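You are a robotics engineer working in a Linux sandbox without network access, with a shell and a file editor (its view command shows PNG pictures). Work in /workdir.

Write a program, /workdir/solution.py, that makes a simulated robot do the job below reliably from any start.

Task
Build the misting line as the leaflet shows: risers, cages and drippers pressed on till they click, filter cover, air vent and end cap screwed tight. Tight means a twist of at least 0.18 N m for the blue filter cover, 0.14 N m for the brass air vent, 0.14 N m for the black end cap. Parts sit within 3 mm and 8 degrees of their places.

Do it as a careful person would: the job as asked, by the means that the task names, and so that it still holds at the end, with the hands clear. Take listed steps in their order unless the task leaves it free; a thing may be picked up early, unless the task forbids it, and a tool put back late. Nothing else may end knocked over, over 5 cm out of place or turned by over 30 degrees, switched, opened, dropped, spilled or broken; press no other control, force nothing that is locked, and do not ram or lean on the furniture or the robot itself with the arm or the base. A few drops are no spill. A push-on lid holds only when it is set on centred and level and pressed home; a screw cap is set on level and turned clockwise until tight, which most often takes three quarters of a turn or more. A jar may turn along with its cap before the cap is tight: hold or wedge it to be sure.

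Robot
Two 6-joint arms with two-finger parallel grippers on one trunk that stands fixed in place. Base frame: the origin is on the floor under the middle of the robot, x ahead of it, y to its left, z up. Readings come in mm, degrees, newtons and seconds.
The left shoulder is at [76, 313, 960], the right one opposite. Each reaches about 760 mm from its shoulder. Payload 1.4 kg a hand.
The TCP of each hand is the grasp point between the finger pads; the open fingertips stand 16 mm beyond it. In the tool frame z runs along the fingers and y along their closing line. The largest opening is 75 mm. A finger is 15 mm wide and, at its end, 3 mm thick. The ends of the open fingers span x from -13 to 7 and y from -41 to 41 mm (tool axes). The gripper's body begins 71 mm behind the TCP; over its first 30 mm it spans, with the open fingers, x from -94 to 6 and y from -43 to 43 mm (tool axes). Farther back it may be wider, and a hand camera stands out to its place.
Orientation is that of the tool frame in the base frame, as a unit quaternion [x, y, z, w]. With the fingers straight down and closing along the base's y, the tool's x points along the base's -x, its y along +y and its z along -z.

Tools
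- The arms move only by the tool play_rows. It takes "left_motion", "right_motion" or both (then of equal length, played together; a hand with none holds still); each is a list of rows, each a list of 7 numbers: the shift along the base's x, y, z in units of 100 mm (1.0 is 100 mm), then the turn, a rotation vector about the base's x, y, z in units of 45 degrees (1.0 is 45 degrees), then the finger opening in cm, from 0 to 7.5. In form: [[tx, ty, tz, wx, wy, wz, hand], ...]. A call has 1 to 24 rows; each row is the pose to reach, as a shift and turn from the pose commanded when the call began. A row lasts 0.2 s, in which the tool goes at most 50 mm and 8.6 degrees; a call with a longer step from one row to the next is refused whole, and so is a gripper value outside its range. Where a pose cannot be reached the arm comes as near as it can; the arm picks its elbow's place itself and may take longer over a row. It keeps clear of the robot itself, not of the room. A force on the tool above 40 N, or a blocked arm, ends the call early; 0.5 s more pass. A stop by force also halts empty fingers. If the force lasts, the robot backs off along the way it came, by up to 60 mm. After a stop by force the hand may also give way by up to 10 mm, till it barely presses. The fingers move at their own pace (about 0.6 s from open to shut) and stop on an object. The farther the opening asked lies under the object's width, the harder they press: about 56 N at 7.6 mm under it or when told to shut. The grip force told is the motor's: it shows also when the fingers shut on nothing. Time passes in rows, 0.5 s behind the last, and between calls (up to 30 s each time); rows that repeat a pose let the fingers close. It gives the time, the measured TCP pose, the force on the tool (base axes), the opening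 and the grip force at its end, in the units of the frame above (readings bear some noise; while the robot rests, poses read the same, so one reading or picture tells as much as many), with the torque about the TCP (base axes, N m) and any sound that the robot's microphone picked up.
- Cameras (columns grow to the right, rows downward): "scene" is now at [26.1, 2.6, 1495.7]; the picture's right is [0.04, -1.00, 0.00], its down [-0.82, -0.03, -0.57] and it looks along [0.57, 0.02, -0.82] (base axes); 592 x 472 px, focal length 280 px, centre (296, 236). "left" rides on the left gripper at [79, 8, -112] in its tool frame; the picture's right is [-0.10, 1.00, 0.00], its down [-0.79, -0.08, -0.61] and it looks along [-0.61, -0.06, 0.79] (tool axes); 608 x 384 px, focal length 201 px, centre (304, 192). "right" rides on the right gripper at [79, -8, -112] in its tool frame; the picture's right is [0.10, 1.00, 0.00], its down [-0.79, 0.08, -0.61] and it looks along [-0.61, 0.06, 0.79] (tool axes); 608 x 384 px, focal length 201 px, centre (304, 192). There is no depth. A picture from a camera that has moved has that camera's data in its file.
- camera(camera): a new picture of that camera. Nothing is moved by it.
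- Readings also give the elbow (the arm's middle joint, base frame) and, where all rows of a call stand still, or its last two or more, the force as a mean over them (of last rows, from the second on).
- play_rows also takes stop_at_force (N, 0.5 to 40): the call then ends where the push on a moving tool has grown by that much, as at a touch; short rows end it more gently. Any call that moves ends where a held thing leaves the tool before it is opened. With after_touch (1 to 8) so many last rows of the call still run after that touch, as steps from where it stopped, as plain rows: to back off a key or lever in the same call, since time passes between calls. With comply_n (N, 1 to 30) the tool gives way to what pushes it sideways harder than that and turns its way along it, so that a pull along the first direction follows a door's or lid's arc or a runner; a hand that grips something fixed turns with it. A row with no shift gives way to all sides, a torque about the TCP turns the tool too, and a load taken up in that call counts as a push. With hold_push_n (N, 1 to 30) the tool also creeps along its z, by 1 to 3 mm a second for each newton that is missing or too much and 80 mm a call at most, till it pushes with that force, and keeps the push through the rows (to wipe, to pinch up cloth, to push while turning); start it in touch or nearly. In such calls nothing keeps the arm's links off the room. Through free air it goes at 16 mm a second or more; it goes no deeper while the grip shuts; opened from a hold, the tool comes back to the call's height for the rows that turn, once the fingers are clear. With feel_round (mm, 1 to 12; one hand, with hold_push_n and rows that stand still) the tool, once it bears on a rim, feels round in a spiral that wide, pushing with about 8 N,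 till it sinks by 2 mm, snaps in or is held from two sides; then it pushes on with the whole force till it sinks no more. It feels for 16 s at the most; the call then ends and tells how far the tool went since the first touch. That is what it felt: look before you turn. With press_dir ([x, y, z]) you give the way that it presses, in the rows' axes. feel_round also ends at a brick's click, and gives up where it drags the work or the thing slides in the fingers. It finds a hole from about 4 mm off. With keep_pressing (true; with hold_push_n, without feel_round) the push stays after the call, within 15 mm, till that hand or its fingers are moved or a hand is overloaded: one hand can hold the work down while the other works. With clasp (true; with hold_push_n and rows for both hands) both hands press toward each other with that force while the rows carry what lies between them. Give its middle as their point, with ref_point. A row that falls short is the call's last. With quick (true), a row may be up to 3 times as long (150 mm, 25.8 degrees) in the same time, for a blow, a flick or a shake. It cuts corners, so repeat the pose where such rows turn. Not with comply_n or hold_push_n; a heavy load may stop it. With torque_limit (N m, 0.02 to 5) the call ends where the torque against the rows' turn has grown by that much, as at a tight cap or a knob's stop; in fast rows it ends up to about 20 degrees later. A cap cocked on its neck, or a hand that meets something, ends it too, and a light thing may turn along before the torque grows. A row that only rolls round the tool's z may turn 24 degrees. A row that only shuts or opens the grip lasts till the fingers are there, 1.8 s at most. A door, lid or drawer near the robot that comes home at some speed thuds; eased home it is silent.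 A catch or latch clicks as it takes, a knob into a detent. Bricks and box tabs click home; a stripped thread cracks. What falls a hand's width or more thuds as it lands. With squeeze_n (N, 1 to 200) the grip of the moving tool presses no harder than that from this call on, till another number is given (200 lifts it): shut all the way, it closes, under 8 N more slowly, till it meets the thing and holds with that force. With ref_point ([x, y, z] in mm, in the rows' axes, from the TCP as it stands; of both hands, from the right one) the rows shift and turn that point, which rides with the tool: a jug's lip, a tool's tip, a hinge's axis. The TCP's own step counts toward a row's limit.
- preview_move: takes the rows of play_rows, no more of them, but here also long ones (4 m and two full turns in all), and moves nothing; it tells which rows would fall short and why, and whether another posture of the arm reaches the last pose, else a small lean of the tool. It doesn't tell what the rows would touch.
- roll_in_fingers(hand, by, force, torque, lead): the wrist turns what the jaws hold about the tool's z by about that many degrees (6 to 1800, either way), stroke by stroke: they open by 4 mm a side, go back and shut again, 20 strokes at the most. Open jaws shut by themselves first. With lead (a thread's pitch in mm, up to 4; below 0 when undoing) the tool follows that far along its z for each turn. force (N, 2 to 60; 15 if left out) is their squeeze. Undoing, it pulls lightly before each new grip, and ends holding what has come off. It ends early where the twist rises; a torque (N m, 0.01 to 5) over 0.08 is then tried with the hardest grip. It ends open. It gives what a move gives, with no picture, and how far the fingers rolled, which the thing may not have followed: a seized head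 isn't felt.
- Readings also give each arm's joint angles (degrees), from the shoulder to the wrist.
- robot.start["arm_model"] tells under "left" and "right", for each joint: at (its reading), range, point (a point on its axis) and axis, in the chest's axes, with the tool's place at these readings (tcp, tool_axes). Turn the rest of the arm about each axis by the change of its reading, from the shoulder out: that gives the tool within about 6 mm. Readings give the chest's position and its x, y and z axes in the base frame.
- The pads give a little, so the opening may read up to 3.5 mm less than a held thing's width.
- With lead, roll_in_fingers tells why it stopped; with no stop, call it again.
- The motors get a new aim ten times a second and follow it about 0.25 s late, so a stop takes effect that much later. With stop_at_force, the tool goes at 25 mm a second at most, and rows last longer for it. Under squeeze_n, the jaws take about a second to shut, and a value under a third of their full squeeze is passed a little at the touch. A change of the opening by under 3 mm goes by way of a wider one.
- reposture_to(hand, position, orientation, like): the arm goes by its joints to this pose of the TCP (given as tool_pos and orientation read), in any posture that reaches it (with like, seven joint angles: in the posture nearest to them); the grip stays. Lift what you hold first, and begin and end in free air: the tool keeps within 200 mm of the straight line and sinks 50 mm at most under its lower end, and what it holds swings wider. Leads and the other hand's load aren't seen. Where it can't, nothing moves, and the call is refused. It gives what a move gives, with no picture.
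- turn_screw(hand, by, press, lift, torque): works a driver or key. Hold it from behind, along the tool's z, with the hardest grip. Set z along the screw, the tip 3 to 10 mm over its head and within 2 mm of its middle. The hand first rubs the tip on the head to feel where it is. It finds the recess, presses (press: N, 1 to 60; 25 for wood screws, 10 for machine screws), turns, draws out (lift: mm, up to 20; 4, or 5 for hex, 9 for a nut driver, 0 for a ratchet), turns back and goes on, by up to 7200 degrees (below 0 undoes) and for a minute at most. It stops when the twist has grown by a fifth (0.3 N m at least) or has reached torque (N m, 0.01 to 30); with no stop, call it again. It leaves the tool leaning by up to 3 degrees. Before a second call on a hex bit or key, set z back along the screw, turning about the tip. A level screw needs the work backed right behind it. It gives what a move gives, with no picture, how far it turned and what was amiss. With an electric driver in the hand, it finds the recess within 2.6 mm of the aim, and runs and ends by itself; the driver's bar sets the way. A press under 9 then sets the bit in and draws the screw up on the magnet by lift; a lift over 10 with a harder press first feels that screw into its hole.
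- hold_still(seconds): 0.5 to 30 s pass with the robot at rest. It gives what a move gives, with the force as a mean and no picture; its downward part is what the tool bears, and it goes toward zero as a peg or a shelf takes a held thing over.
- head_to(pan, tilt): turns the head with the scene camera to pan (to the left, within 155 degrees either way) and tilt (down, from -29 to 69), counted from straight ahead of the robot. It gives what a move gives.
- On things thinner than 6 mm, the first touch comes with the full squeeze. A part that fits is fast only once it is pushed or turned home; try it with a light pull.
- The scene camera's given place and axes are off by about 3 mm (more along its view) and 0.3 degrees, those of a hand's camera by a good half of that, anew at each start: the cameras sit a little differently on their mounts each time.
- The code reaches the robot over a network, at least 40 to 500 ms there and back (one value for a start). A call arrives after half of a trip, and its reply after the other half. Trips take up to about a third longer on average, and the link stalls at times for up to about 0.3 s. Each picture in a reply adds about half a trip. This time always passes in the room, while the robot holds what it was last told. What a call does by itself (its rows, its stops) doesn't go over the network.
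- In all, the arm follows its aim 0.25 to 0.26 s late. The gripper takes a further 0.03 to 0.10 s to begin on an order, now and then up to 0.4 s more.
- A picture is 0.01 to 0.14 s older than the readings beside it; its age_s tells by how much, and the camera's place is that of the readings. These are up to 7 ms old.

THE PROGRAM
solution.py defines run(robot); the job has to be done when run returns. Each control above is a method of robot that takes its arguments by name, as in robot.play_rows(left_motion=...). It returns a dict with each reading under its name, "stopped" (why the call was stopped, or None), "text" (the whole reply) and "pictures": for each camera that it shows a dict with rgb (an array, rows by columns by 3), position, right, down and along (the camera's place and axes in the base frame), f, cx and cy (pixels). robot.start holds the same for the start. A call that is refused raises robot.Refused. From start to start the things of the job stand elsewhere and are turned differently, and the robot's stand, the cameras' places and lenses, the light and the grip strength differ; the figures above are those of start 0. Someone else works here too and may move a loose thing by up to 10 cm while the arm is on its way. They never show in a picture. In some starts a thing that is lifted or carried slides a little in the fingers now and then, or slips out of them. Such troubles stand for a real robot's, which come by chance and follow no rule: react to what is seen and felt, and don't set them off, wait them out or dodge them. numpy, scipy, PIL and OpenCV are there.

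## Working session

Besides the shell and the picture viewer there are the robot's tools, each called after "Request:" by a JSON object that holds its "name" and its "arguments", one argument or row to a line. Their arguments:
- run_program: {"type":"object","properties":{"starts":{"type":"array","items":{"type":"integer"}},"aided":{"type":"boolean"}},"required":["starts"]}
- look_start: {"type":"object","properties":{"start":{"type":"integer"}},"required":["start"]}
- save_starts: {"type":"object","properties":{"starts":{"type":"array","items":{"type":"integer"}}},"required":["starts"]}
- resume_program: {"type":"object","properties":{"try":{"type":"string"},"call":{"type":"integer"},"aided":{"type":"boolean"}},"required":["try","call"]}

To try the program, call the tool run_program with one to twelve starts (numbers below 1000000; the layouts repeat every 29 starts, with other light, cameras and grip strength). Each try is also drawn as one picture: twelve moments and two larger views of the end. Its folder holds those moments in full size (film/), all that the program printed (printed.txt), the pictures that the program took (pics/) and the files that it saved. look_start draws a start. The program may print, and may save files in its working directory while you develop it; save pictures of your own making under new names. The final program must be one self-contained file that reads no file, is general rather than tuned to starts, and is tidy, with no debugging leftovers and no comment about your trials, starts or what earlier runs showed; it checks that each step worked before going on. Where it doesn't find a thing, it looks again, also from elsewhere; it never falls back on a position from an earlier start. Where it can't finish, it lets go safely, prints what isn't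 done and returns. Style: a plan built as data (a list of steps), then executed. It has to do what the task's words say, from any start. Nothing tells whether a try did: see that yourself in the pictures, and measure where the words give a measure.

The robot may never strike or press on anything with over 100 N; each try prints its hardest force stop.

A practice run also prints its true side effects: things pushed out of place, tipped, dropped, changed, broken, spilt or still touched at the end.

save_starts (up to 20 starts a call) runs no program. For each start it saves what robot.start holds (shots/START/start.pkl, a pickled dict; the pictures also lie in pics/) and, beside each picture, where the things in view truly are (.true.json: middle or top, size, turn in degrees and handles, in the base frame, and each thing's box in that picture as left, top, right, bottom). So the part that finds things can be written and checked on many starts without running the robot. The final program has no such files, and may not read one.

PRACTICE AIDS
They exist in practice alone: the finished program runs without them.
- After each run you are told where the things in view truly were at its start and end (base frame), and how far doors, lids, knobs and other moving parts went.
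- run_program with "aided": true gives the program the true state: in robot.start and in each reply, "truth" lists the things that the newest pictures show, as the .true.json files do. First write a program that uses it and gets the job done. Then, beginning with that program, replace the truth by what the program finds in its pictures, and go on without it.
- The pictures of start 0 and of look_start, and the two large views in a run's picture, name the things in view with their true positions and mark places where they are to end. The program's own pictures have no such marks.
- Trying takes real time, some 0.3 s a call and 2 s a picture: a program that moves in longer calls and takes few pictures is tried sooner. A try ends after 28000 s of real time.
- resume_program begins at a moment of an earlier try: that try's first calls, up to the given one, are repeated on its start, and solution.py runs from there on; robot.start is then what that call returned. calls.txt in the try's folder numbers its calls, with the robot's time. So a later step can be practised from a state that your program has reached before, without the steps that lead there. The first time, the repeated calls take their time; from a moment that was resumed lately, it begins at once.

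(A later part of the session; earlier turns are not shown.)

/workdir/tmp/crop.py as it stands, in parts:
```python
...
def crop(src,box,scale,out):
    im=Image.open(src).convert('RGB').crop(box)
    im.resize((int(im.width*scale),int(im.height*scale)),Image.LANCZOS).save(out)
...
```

View /workdir/tmp/a.png

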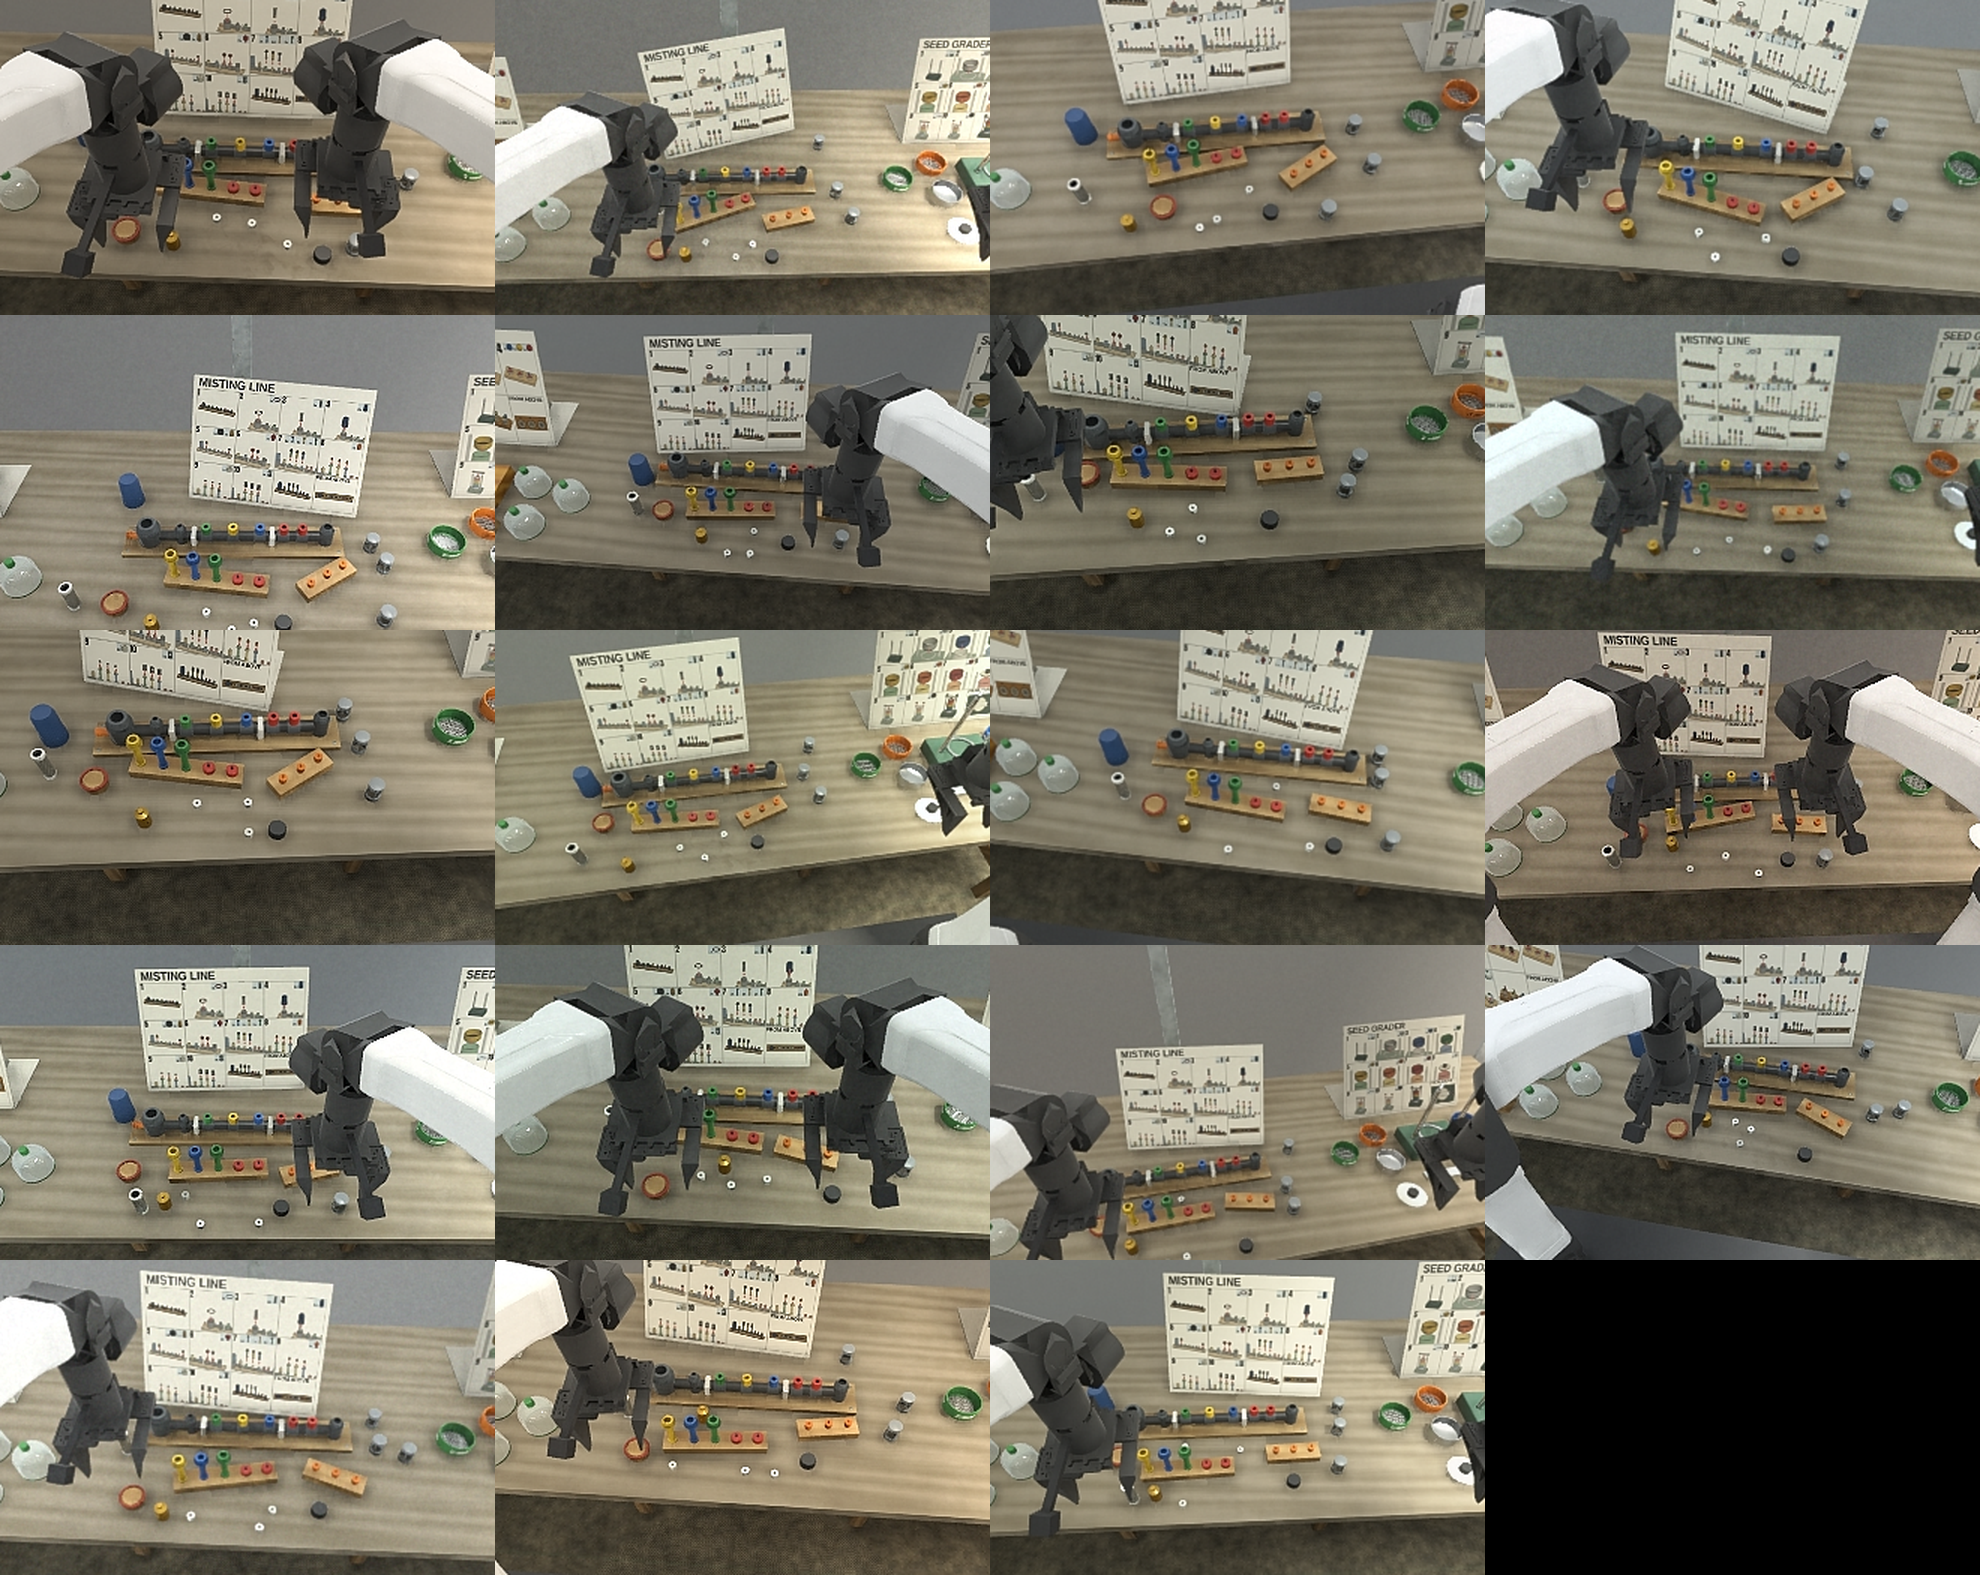

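```bash
cd /workdir; cat > solution.py <<'E'
import numpy as np, pickle, os, sys, time
from scipy.spatial.transform import Rotation as Rot

def tool_R(az, tilt):
    base = np.array([[-1,0,0],[0,1,0],[0,0,-1.]])
    return Rot.from_euler('z', az, degrees=True).as_matrix() @ Rot.from_euler('y', -tilt, degrees=True).as_matrix() @ base

class Arm:
    def __init__(s, robot, side):
        s.r, s.side = robot, side
        s.p = np.array(robot.start[side+'_tool_pos'], float)
        s.R = Rot.from_quat(robot.start[side+'_orientation']).as_matrix()
        s.w = 7.5
    def go(s, p, R, w=None, **kw):
        p = np.array(p, float)
        if w is not None: s.w = w
        d = p - s.p; rv = Rot.from_matrix(R @ s.R.T).as_rotvec(degrees=True)
        n = int(max(1, np.ceil(np.linalg.norm(d)/35), np.ceil(np.linalg.norm(rv)/7)))
        rows = [list(d*i/n/100)+list(rv*i/n/45)+[s.w] for i in range(1, n+1)]
        rep = s.r.play_rows(**{s.side+'_motion': rows}, **kw)
        s.p, s.R = p, R
        print(s.side, 'cmd', p, 'got', rep[s.side+'_tool_pos'], Rot.from_matrix(Rot.from_quat(rep[s.side+'_orientation']).as_matrix() @ R.T).as_rotvec(degrees=True).round(1), rep[s.side+'_force'], rep[s.side+'_joint angles'], rep['stopped'], list(rep['pictures']))
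        return rep

def run(robot):
    print(os.getcwd(), os.listdir('.'), os.path.exists('/workdir/tmp'), sys.version, os.cpu_count())
    print([m for m in dir(robot) if not m.startswith('_')])
    L, R = Arm(robot, 'left'), Arm(robot, 'right')
    rep = L.go([300, 400, 1000], tool_R(0, 0))
    print(rep['text']); print(rep.keys())
    rep = robot.head_to(pan=0, tilt=50); print(rep['text'], list(rep['pictures']))
    rep = robot.camera(camera='scene'); print(rep['text'], rep.keys())
    for p, az, t in [([450, 200, 1000], 0, 30), ([600, 150, 1000], -10, 50), ([700, 150, 980], -15, 55), ([700, 50, 980], -20, 55), ([700, 50, 900], -20, 55), ([700,150,900],-15,55), ([620,250,880],-5,35), ([600,150,880],-15,35),([580,50,880],-25,35),([500,250,880],-5,15),([400,250,820],-5,15),([400,100,820],-15,15)]:
        L.go(p, tool_R(az, t))
        robot.camera(camera='left')
    robot.camera(camera='scene')
    L.go([300, 400, 1000], tool_R(0, 0))
    for p, az, t in [([450, -200, 1000], 0, 30), ([600, -200, 880], 10, 35), ([580, -100, 880], 20, 35), ([480, -130, 830], 20, 15), ([400, -190, 830], 10, 15)]:
        R.go(p, tool_R(az, t))
        robot.camera(camera='right')
    robot.camera(camera='scene')
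E
```

```text
(no output)
```

Request:
{"name": "run_program", "arguments": {
  "starts": [1],
  "aided": true
}}

```text
start 1: the program ran to its end; ended at 45 s after 40 calls; force stops 0; side effects: none; picture: runs/004_start1/film.png
truly, at the start (base frame, mm): orange nozzle middle [552.0, -110.0, 768.0], turned -116.0 degrees; white spinner middle [414.0, 91.0, 745.0], turned -78.0 degrees; orange nozzle middle [533.0, -148.0, 768.0], turned -116.0 degrees; white spinner middle [406.0, 160.0, 745.0], turned -116.0 degrees; orange nozzle middle [514.0, -187.0, 768.0], turned -116.0 degrees; white spinner middle [432.0, 12.0, 745.0], turned -95.0 degrees; filter screen middle [489.0, 341.0, 775.0], turned -86.0 degrees; rubber seal middle [513.0, 277.0, 758.0], turned -88.0 degrees; green riser middle [496.0, 82.0, 790.0], turned -99.0 degrees; grey cage middle [415.0, -183.0, 761.0], turned -106.0 degrees; yellow riser middle [509.0, 171.0, 790.0], turned -99.0 degrees; grey cage middle [599.0, -278.0, 761.0], turned -65.0 degrees; blue riser middle [502.0, 126.0, 790.0], turned -99.0 degrees; grey cage middle [711.0, -186.0, 761.0], turned -68.0 degrees; red dripper middle [489.0, 37.0, 764.0], turned -99.0 degrees; red dripper middle [482.0, -7.0, 764.0], turned -99.0 degrees
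truly, at the end (base frame, mm): orange nozzle middle [552.0, -110.0, 768.0], turned -116.0 degrees; white spinner middle [414.0, 91.0, 745.0], turned -78.0 degrees; orange nozzle middle [533.0, -148.0, 768.0], turned -116.0 degrees; white spinner middle [406.0, 160.0, 745.0], turned -116.0 degrees; orange nozzle middle [514.0, -187.0, 768.0], turned -116.0 degrees; white spinner middle [432.0, 12.0, 745.0], turned -95.0 degrees; filter screen middle [489.0, 341.0, 775.0], turned -86.0 degrees; rubber seal middle [513.0, 277.0, 758.0], turned -88.0 degrees; green riser middle [496.0, 82.0, 790.0], turned -99.0 degrees; grey cage middle [415.0, -183.0, 761.0], turned -106.0 degrees; yellow riser middle [509.0, 171.0, 790.0], turned -99.0 degrees; grey cage middle [599.0, -278.0, 761.0], turned -65.0 degrees; blue riser middle [502.0, 126.0, 790.0], turned -99.0 degrees; grey cage middle [711.0, -186.0, 761.0], turned -68.0 degrees; red dripper middle [489.0, 37.0, 764.0], turned -99.0 degrees; red dripper middle [482.0, -7.0, 764.0], turned -99.0 degrees
n', 'truth', 'pictures'])
left cmd [ 450.  200. 1000.] got [446.6, 202.2, 1000.0] [-0.3  0.5 -0.3] [-1.8, 1.2, -0.7] [15.7, 10.7, 0.0, 90.4, 50.3, 97.2, 13.6] None []
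left cmd [ 600.  150. 1000.] got [597.6, 152.1, 1001.0] [0.3 0.2 0.2] [-3.1, 0.9, -0.2] [16.6, 29.9, 0.0, 73.6, 27.1, 95.4, 4.3] None []
left cmd [700. 150. 980.] got [697.0, 148.8, 982.6] [-0.1  0.   0.3] [-4.6, 1.9, -1.6] [13.0, 54.5, 0.0, 39.4, 31.1, 88.6, -0.8] None []
left cmd [700.  50. 980.] got [696.1, 96.5, 967.8] [0.5 1.5 2.1] [0.5, 0.6, -0.7] [17.7, 67.0, 0.0, 17.5, 42.1, 89.9, -0.1] None []
left cmd [700.  50. 900.] got [700.0, 94.1, 914.3] [-0.7 -2.   2. ] [-1.2, 1.1, 0.6] [17.8, 57.6, 0.0, 50.7, 14.6, 89.9, -0.1] None []
left cmd [700. 150. 900.] got [698.7, 194.2, 898.9] [ 0.1 -0.2  2.6] [4.7, -1.0, 0.6] [8.8, 52.1, 0.0, 63.1, 9.8, 87.2, -2.1] None []
left cmd [620. 250. 880.] got [617.9, 295.0, 876.0] [ 0.6 -0.2  2.1] [-1.0, -1.6, 0.2] [0.4, 45.5, 0.0, 69.1, 30.4, 89.1, -2.3] None []
left cmd [600. 150. 880.] got [596.2, 195.3, 874.6] [0.5 0.4 2. ] [-3.9, 1.2, -0.7] [10.9, 43.1, 0.0, 73.4, 29.1, 89.2, -1.9] None []
left cmd [580.  50. 880.] got [579.6, 97.1, 881.6] [ 0.6 -0.5  2. ] [-4.0, 0.9, 0.3] [21.4, 44.9, 0.0, 68.8, 31.0, 89.7, -1.7] None []
left cmd [500. 250. 880.] got [500.0, 293.9, 877.3] [ 1.4 -0.1  1.7] [4.2, -0.5, 1.6] [1.3, 35.6, 0.0, 80.5, 48.8, 90.8, -2.3] None []
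left cmd [400. 250. 820.] got [400.0, 293.2, 818.9] [ 1.4 -0.   1.5] [1.5, 0.8, -0.2] [1.8, 20.8, 0.0, 117.9, 26.3, 90.8, -2.1] None []
left cmd [400. 100. 820.] got [395.9, 147.2, 820.7] [ 1.  -0.5  1.4] [-0.8, 0.0, 0.6] [25.0, 25.8, 0.0, 109.8, 29.6, 94.1, 10.7] None []
left cmd [ 300.  400. 1000.] got [297.9, 441.9, 998.9] [ 1.6 -0.3  1.3] [-0.8, -0.2, -0.1] [-26.2, 8.9, 0.0, 90.7, 79.5, 91.4, -24.9] None []
right cmd [ 450. -200. 1000.] got [447.7, -200.0, 999.6] [-0.1  0.3  0.3] [-3.2, -2.2, -1.4] [16.2, 11.0, 0.0, 90.2, 50.1, 97.8, 13.8] None []
right cmd [ 600. -200.  880.] got [597.4, -199.1, 880.3] [-0.3  0.3 -0.1] [-1.0, 0.5, 0.4] [10.8, 42.8, 0.0, 72.6, 30.0, 90.7, 0.6] None []
right cmd [ 580. -100.  880.] got [579.9, -100.0, 881.5] [ 0.1 -0.3  0.1] [-3.4, -1.4, -1.2] [21.2, 44.7, 0.0, 69.2, 30.8, 90.6, 0.9] None []
right cmd [ 480. -130.  830.] got [482.7, -130.9, 826.1] [-0.1 -0.1  0.2] [1.2, 0.1, 0.1] [21.8, 42.4, 0.0, 81.1, 41.5, 90.5, 1.5] None []
right cmd [ 400. -190.  830.] got [401.2, -189.0, 828.8] [0.3 0.5 0.3] [1.6, -0.3, -0.6] [17.8, 23.3, 0.0, 111.5, 30.7, 91.5, 7.3] None []
```

```bash
cd /workdir/runs/004_start1; ls . pics film; head -c 7000 printed.txt; head -20 calls.txt
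```

```text
.:
calls.txt
film
film.png
pics
printed.txt
solution.py

film:
00_0s.png
01_3s.png
02_8s.png
03_14s.png
04_20s.png
05_25s.png
06_25s.png
07_30s.png
08_36s.png
09_42s.png
10_45s.png
11_45s.png

pics:
000_left.json
000_left.png
000_right.json
000_right.png
000_scene.json
000_scene.png
003_scene.json
003_scene.png
005_left.json
005_left.png
007_left.json
007_left.png
010_left.json
010_left.png
012_left.json
012_left.png
015_left.json
015_left.png
017_left.json
017_left.png
019_left.json
019_left.png
022_left.json
022_left.png
024_left.json
024_left.png
026_left.json
026_left.png
029_left.json
029_left.png
031_left.json
031_left.png
032_scene.json
032_scene.png
036_right.json
036_right.png
038_right.json
038_right.png
040_right.json
040_right.png
043_right.json
043_right.png
045_right.json
045_right.png
046_scene.json
046_scene.png
/workdir/runs/004_start1 ['.link', 'solution.py', 'printed.txt', 'pics'] True 3.13.15 (main, Aug  5 2026, 12:25:43) [GCC 15.3.0] 2
['Refused', 'start']
left cmd [ 300.  400. 1000.] got [300.0, 402.0, 1004.0] [ 0.1 -0.2 -0.1] [-1.4, 0.7, -0.9] [-19.7, 6.5, 0.0, 92.2, 81.1, 90.1, -19.8] None []
t: 1.3
left_tool_pos: [300.0, 402.0, 1004.0]
left_orientation: [0.001, 1.0, 0.001, 0.002]
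left_force: [-1.4, 0.7, -0.9]
left_torque: [0.0, 0.02, -0.04]
left_width: 75.0
left_gripper_force: 0.0
left_joint angles: [-19.7, 6.5, 0.0, 92.2, 81.1, 90.1, -19.8]
left_elbow: [107.1, 317.1, 1222.0]
right_tool_pos: [274.2, -444.1, 983.8]
right_orientation: [0.002, 1.0, -0.009, 0.0]
right_force: [-0.2, 0.2, -0.3]
right_torque: [-0.02, 0.0, 0.01]
right_width: 75.0
right_gripper_force: 0.0
right_joint angles: [-28.7, 4.7, 0.0, 98.9, 76.0, 90.9, -28.5]
right_elbow: [96.0, -320.0, 1222.9]
left joints allow a turn about the tool's z of: [100.0, -140.0]
chest position: [0.1, 0.0, 960.0]
chest axes: [[1.0, 0.0, 0.0], [0.0, 1.0, 0.0], [0.0, 0.0, 1.0]]
head pan, tilt: [-3.4, 53.1]
dict_keys(['stopped', 'text', 't', 'left_tool_pos', 'left_orientation', 'left_force', 'left_torque', 'left_width', 'left_gripper_force', 'left_joint angles', 'left_elbow', 'right_tool_pos', 'right_orientation', 'right_force', 'right_torque', 'right_width', 'right_gripper_force', 'right_joint angles', 'right_elbow', "left joints allow a turn about the tool's z of", 'chest position', 'chest axes', 'head pan, tilt', 'truth', 'pictures'])
t: 2.6
left_tool_pos: [299.8, 402.1, 1004.0]
left_orientation: [0.001, 1.0, 0.001, 0.001]
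left_force: [-0.4, -0.2, 0.4]
left_torque: [0.0, 0.01, -0.01]
left_width: 75.0
left_gripper_force: 0.1
left_joint angles: [-19.7, 6.5, 0.0, 92.2, 81.1, 90.0, -19.8]
left_elbow: [107.1, 317.1, 1222.0]
right_tool_pos: [274.3, -443.9, 983.8]
right_orientation: [0.002, 1.0, -0.009, 0.0]
right_force: [-0.4, 0.0, -0.5]
right_torque: [0.01, -0.01, -0.01]
right_width: 75.0
right_gripper_force: 0.0
right_joint angles: [-28.6, 4.7, 0.0, 98.9, 76.0, 90.9, -28.4]
right_elbow: [96.0, -320.0, 1222.9]
chest position: [0.1, 0.0, 960.0]
chest axes: [[1.0, 0.0, 0.0], [0.0, 1.0, 0.0], [0.0, 0.0, 1.0]]
head pan, tilt: [0.0, 50.1] []
taken dict_keys(['stopped', 'text', 'taken', 'truth', 'pictures'])
left cmd [ 450.  200. 1000.] got [446.6, 202.2, 1000.0] [-0.3  0.5 -0.3] [-1.8, 1.2, -0.7] [15.7, 10.7, 0.0, 90.4, 50.3, 97.2, 13.6] None []
left cmd [ 600.  150. 1000.] got [597.6, 152.1, 1001.0] [0.3 0.2 0.2] [-3.1, 0.9, -0.2] [16.6, 29.9, 0.0, 73.6, 27.1, 95.4, 4.3] None []
left cmd [700. 150. 980.] got [697.0, 148.8, 982.6] [-0.1  0.   0.3] [-4.6, 1.9, -1.6] [13.0, 54.5, 0.0, 39.4, 31.1, 88.6, -0.8] None []
left cmd [700.  50. 980.] got [696.1, 96.5, 967.8] [0.5 1.5 2.1] [0.5, 0.6, -0.7] [17.7, 67.0, 0.0, 17.5, 42.1, 89.9, -0.1] None []
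left cmd [700.  50. 900.] got [700.0, 94.1, 914.3] [-0.7 -2.   2. ] [-1.2, 1.1, 0.6] [17.8, 57.6, 0.0, 50.7, 14.6, 89.9, -0.1] None []
left cmd [700. 150. 900.] got [698.7, 194.2, 898.9] [ 0.1 -0.2  2.6] [4.7, -1.0, 0.6] [8.8, 52.1, 0.0, 63.1, 9.8, 87.2, -2.1] None []
left cmd [620. 250. 880.] got [617.9, 295.0, 876.0] [ 0.6 -0.2  2.1] [-1.0, -1.6, 0.2] [0.4, 45.5, 0.0, 69.1, 30.4, 89.1, -2.3] None []
left cmd [600. 150. 880.] got [596.2, 195.3, 874.6] [0.5 0.4 2. ] [-3.9, 1.2, -0.7] [10.9, 43.1, 0.0, 73.4, 29.1, 89.2, -1.9] None []
left cmd [580.  50. 880.] got [579.6, 97.1, 881.6] [ 0.6 -0.5  2. ] [-4.0, 0.9, 0.3] [21.4, 44.9, 0.0, 68.8, 31.0, 89.7, -1.7] None []
left cmd [500. 250. 880.] got [500.0, 293.9, 877.3] [ 1.4 -0.1  1.7] [4.2, -0.5, 1.6] [1.3, 35.6, 0.0, 80.5, 48.8, 90.8, -2.3] None []
left cmd [400. 250. 820.] got [400.0, 293.2, 818.9] [ 1.4 -0.   1.5] [1.5, 0.8, -0.2] [1.8, 20.8, 0.0, 117.9, 26.3, 90.8, -2.1] None []
left cmd [400. 100. 820.] got [395.9, 147.2, 820.7] [ 1.  -0.5  1.4] [-0.8, 0.0, 0.6] [25.0, 25.8, 0.0, 109.8, 29.6, 94.1, 10.7] None []
left cmd [ 300.  400. 1000.] got [297.9, 441.9, 998.9] [ 1.6 -0.3  1.3] [-0.8, -0.2, -0.1] [-26.2, 8.9, 0.0, 90.7, 79.5, 91.4, -24.9] None []
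right cmd [ 450. -200. 1000.] got [447.7, -200.0, 999.6] [-0.1  0.3  0.3] [-3.2, -2.2, -1.4] [16.2, 11.0, 0.0, 90.2, 50.1, 97.8, 13.8] None []
right cmd [ 600. -200.  880.] got [597.4, -199.1, 880.3] [-0.3  0.3 -0.1] [-1.0, 0.5, 0.4] [10.8, 42.8, 0.0, 72.6, 30.0, 90.7, 0.6] None []
right cmd [ 580. -100.  880.] got [579.9, -100.0, 881.5] [ 0.1 -0.3  0.1] [-3.4, -1.4, -1.2] [21.2, 44.7, 0.0, 69.2, 30.8, 90.6, 0.9] None []
right cmd [ 480. -130.  830.] got [482.7, -130.9, 826.1] [-0.1 -0.1  0.2] [1.2, 0.1, 0.1] [21.8, 42.4, 0.0, 81.1, 41.5, 90.5, 1.5] None []
right cmd [ 400. -190.  830.] got [401.2, -189.0, 828.8] [0.3 0.5 0.3] [1.6, -0.3, -0.6] [17.8, 23.3, 0.0, 111.5, 30.7, 91.5, 7.3] None []
1 1.3 s play_rows
2 2.6 s head_to
3 3.0 s camera
4 5.5 s play_rows
5 5.9 s camera
6 7.9 s play_rows
7 8.3 s camera
8 9.9 s play_rows
9 10.2 s camera
10 11.6 s play_rows
11 11.9 s camera
12 13.6 s play_rows
13 13.8 s camera
14 15.4 s play_rows
15 15.8 s camera
16 17.7 s play_rows
17 18.0 s camera
18 19.6 s play_rows
19 19.9 s camera
20 21.7 s play_rows
```

View /workdir/runs/004_start1/film.png

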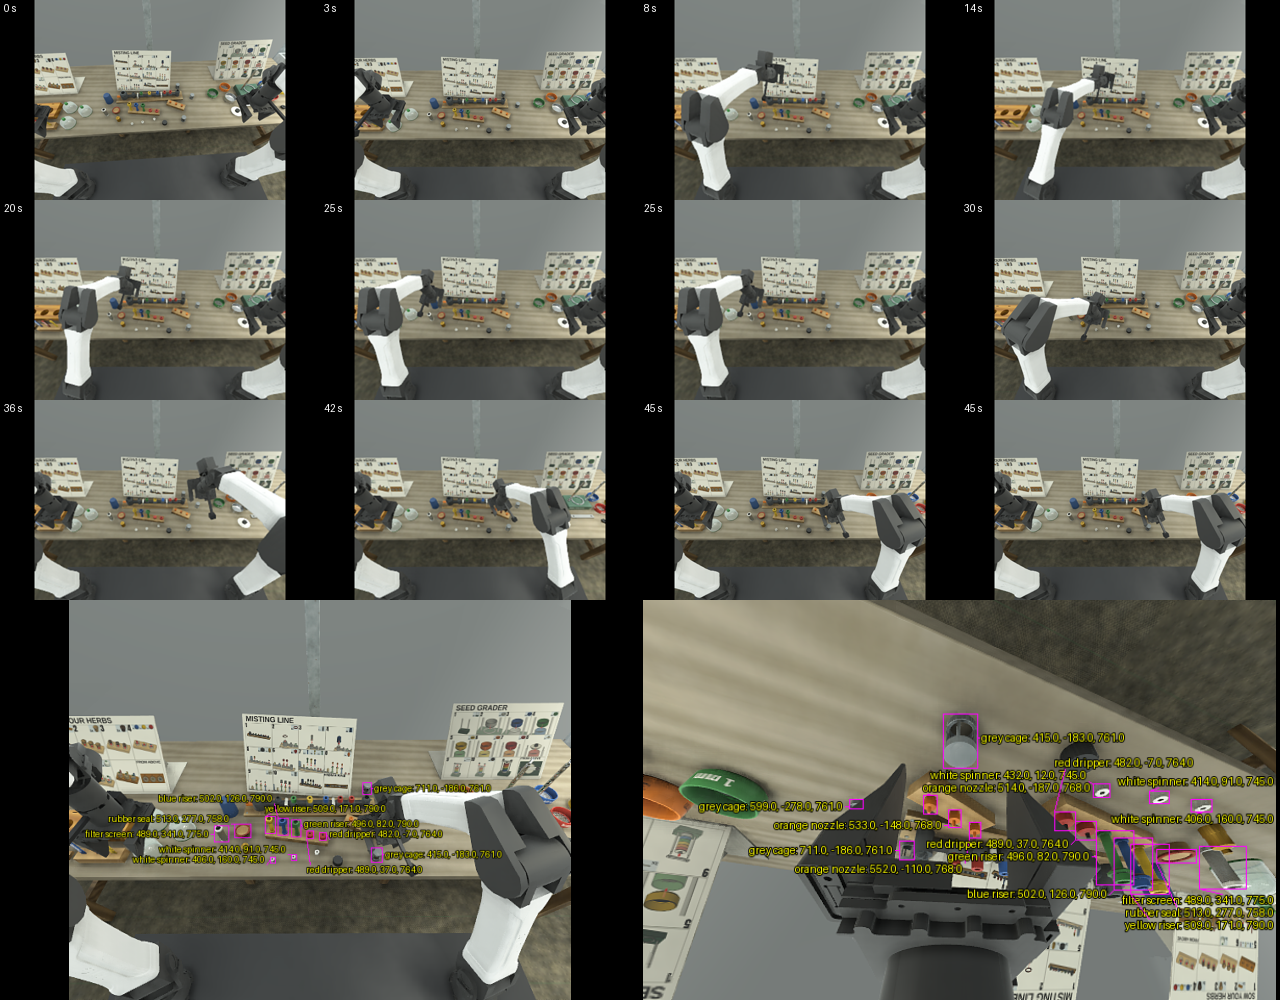

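```bash
cd /workdir; cat > tmp/sheet.py <<'E'
import sys
from PIL import Image, ImageDraw
def sheet(files,out,cols=2,scale=1.5,box=None):
    ims=[]
    for f in files:
        im=Image.open(f).convert('RGB')
        if 'scene' not in f and im.size==(608,384): im=im.rotate(180)
        if box: im=im.crop(box)
        im=im.resize((int(im.width*scale),int(im.height*scale)),Image.LANCZOS)
        ImageDraw.Draw(im).text((3,3),f.split('/')[-1],fill=(255,255,0))
        ims.append(im)
    w=max(i.width for i in ims);h=max(i.height for i in ims)
    W=Image.new('RGB',(cols*w,-(-len(ims)//cols)*h))
    for k,i in enumerate(ims): W.paste(i,((k%cols)*w,(k//cols)*h))
    W.save(out)
if __name__=='__main__':
    a=sys.argv
    box=None if a[4]=='-' else tuple(map(int,a[4].split(',')))
    sheet(a[5:],a[1],int(a[2]),float(a[3]),box)
E
P=runs/004_start1/pics; python3 tmp/sheet.py tmp/a.png 2 1.5 - $P/010_left.png $P/015_left.png $P/019_left.png $P/022_left.png $P/024_left.png $P/026_left.png;  python3 tmp/sheet.py tmp/b.png 2 1.5 - $P/029_left.png $P/031_left.png $P/038_right.png $P/040_right.png $P/043_right.png $P/045_right.png
```

```text
(no output)
```

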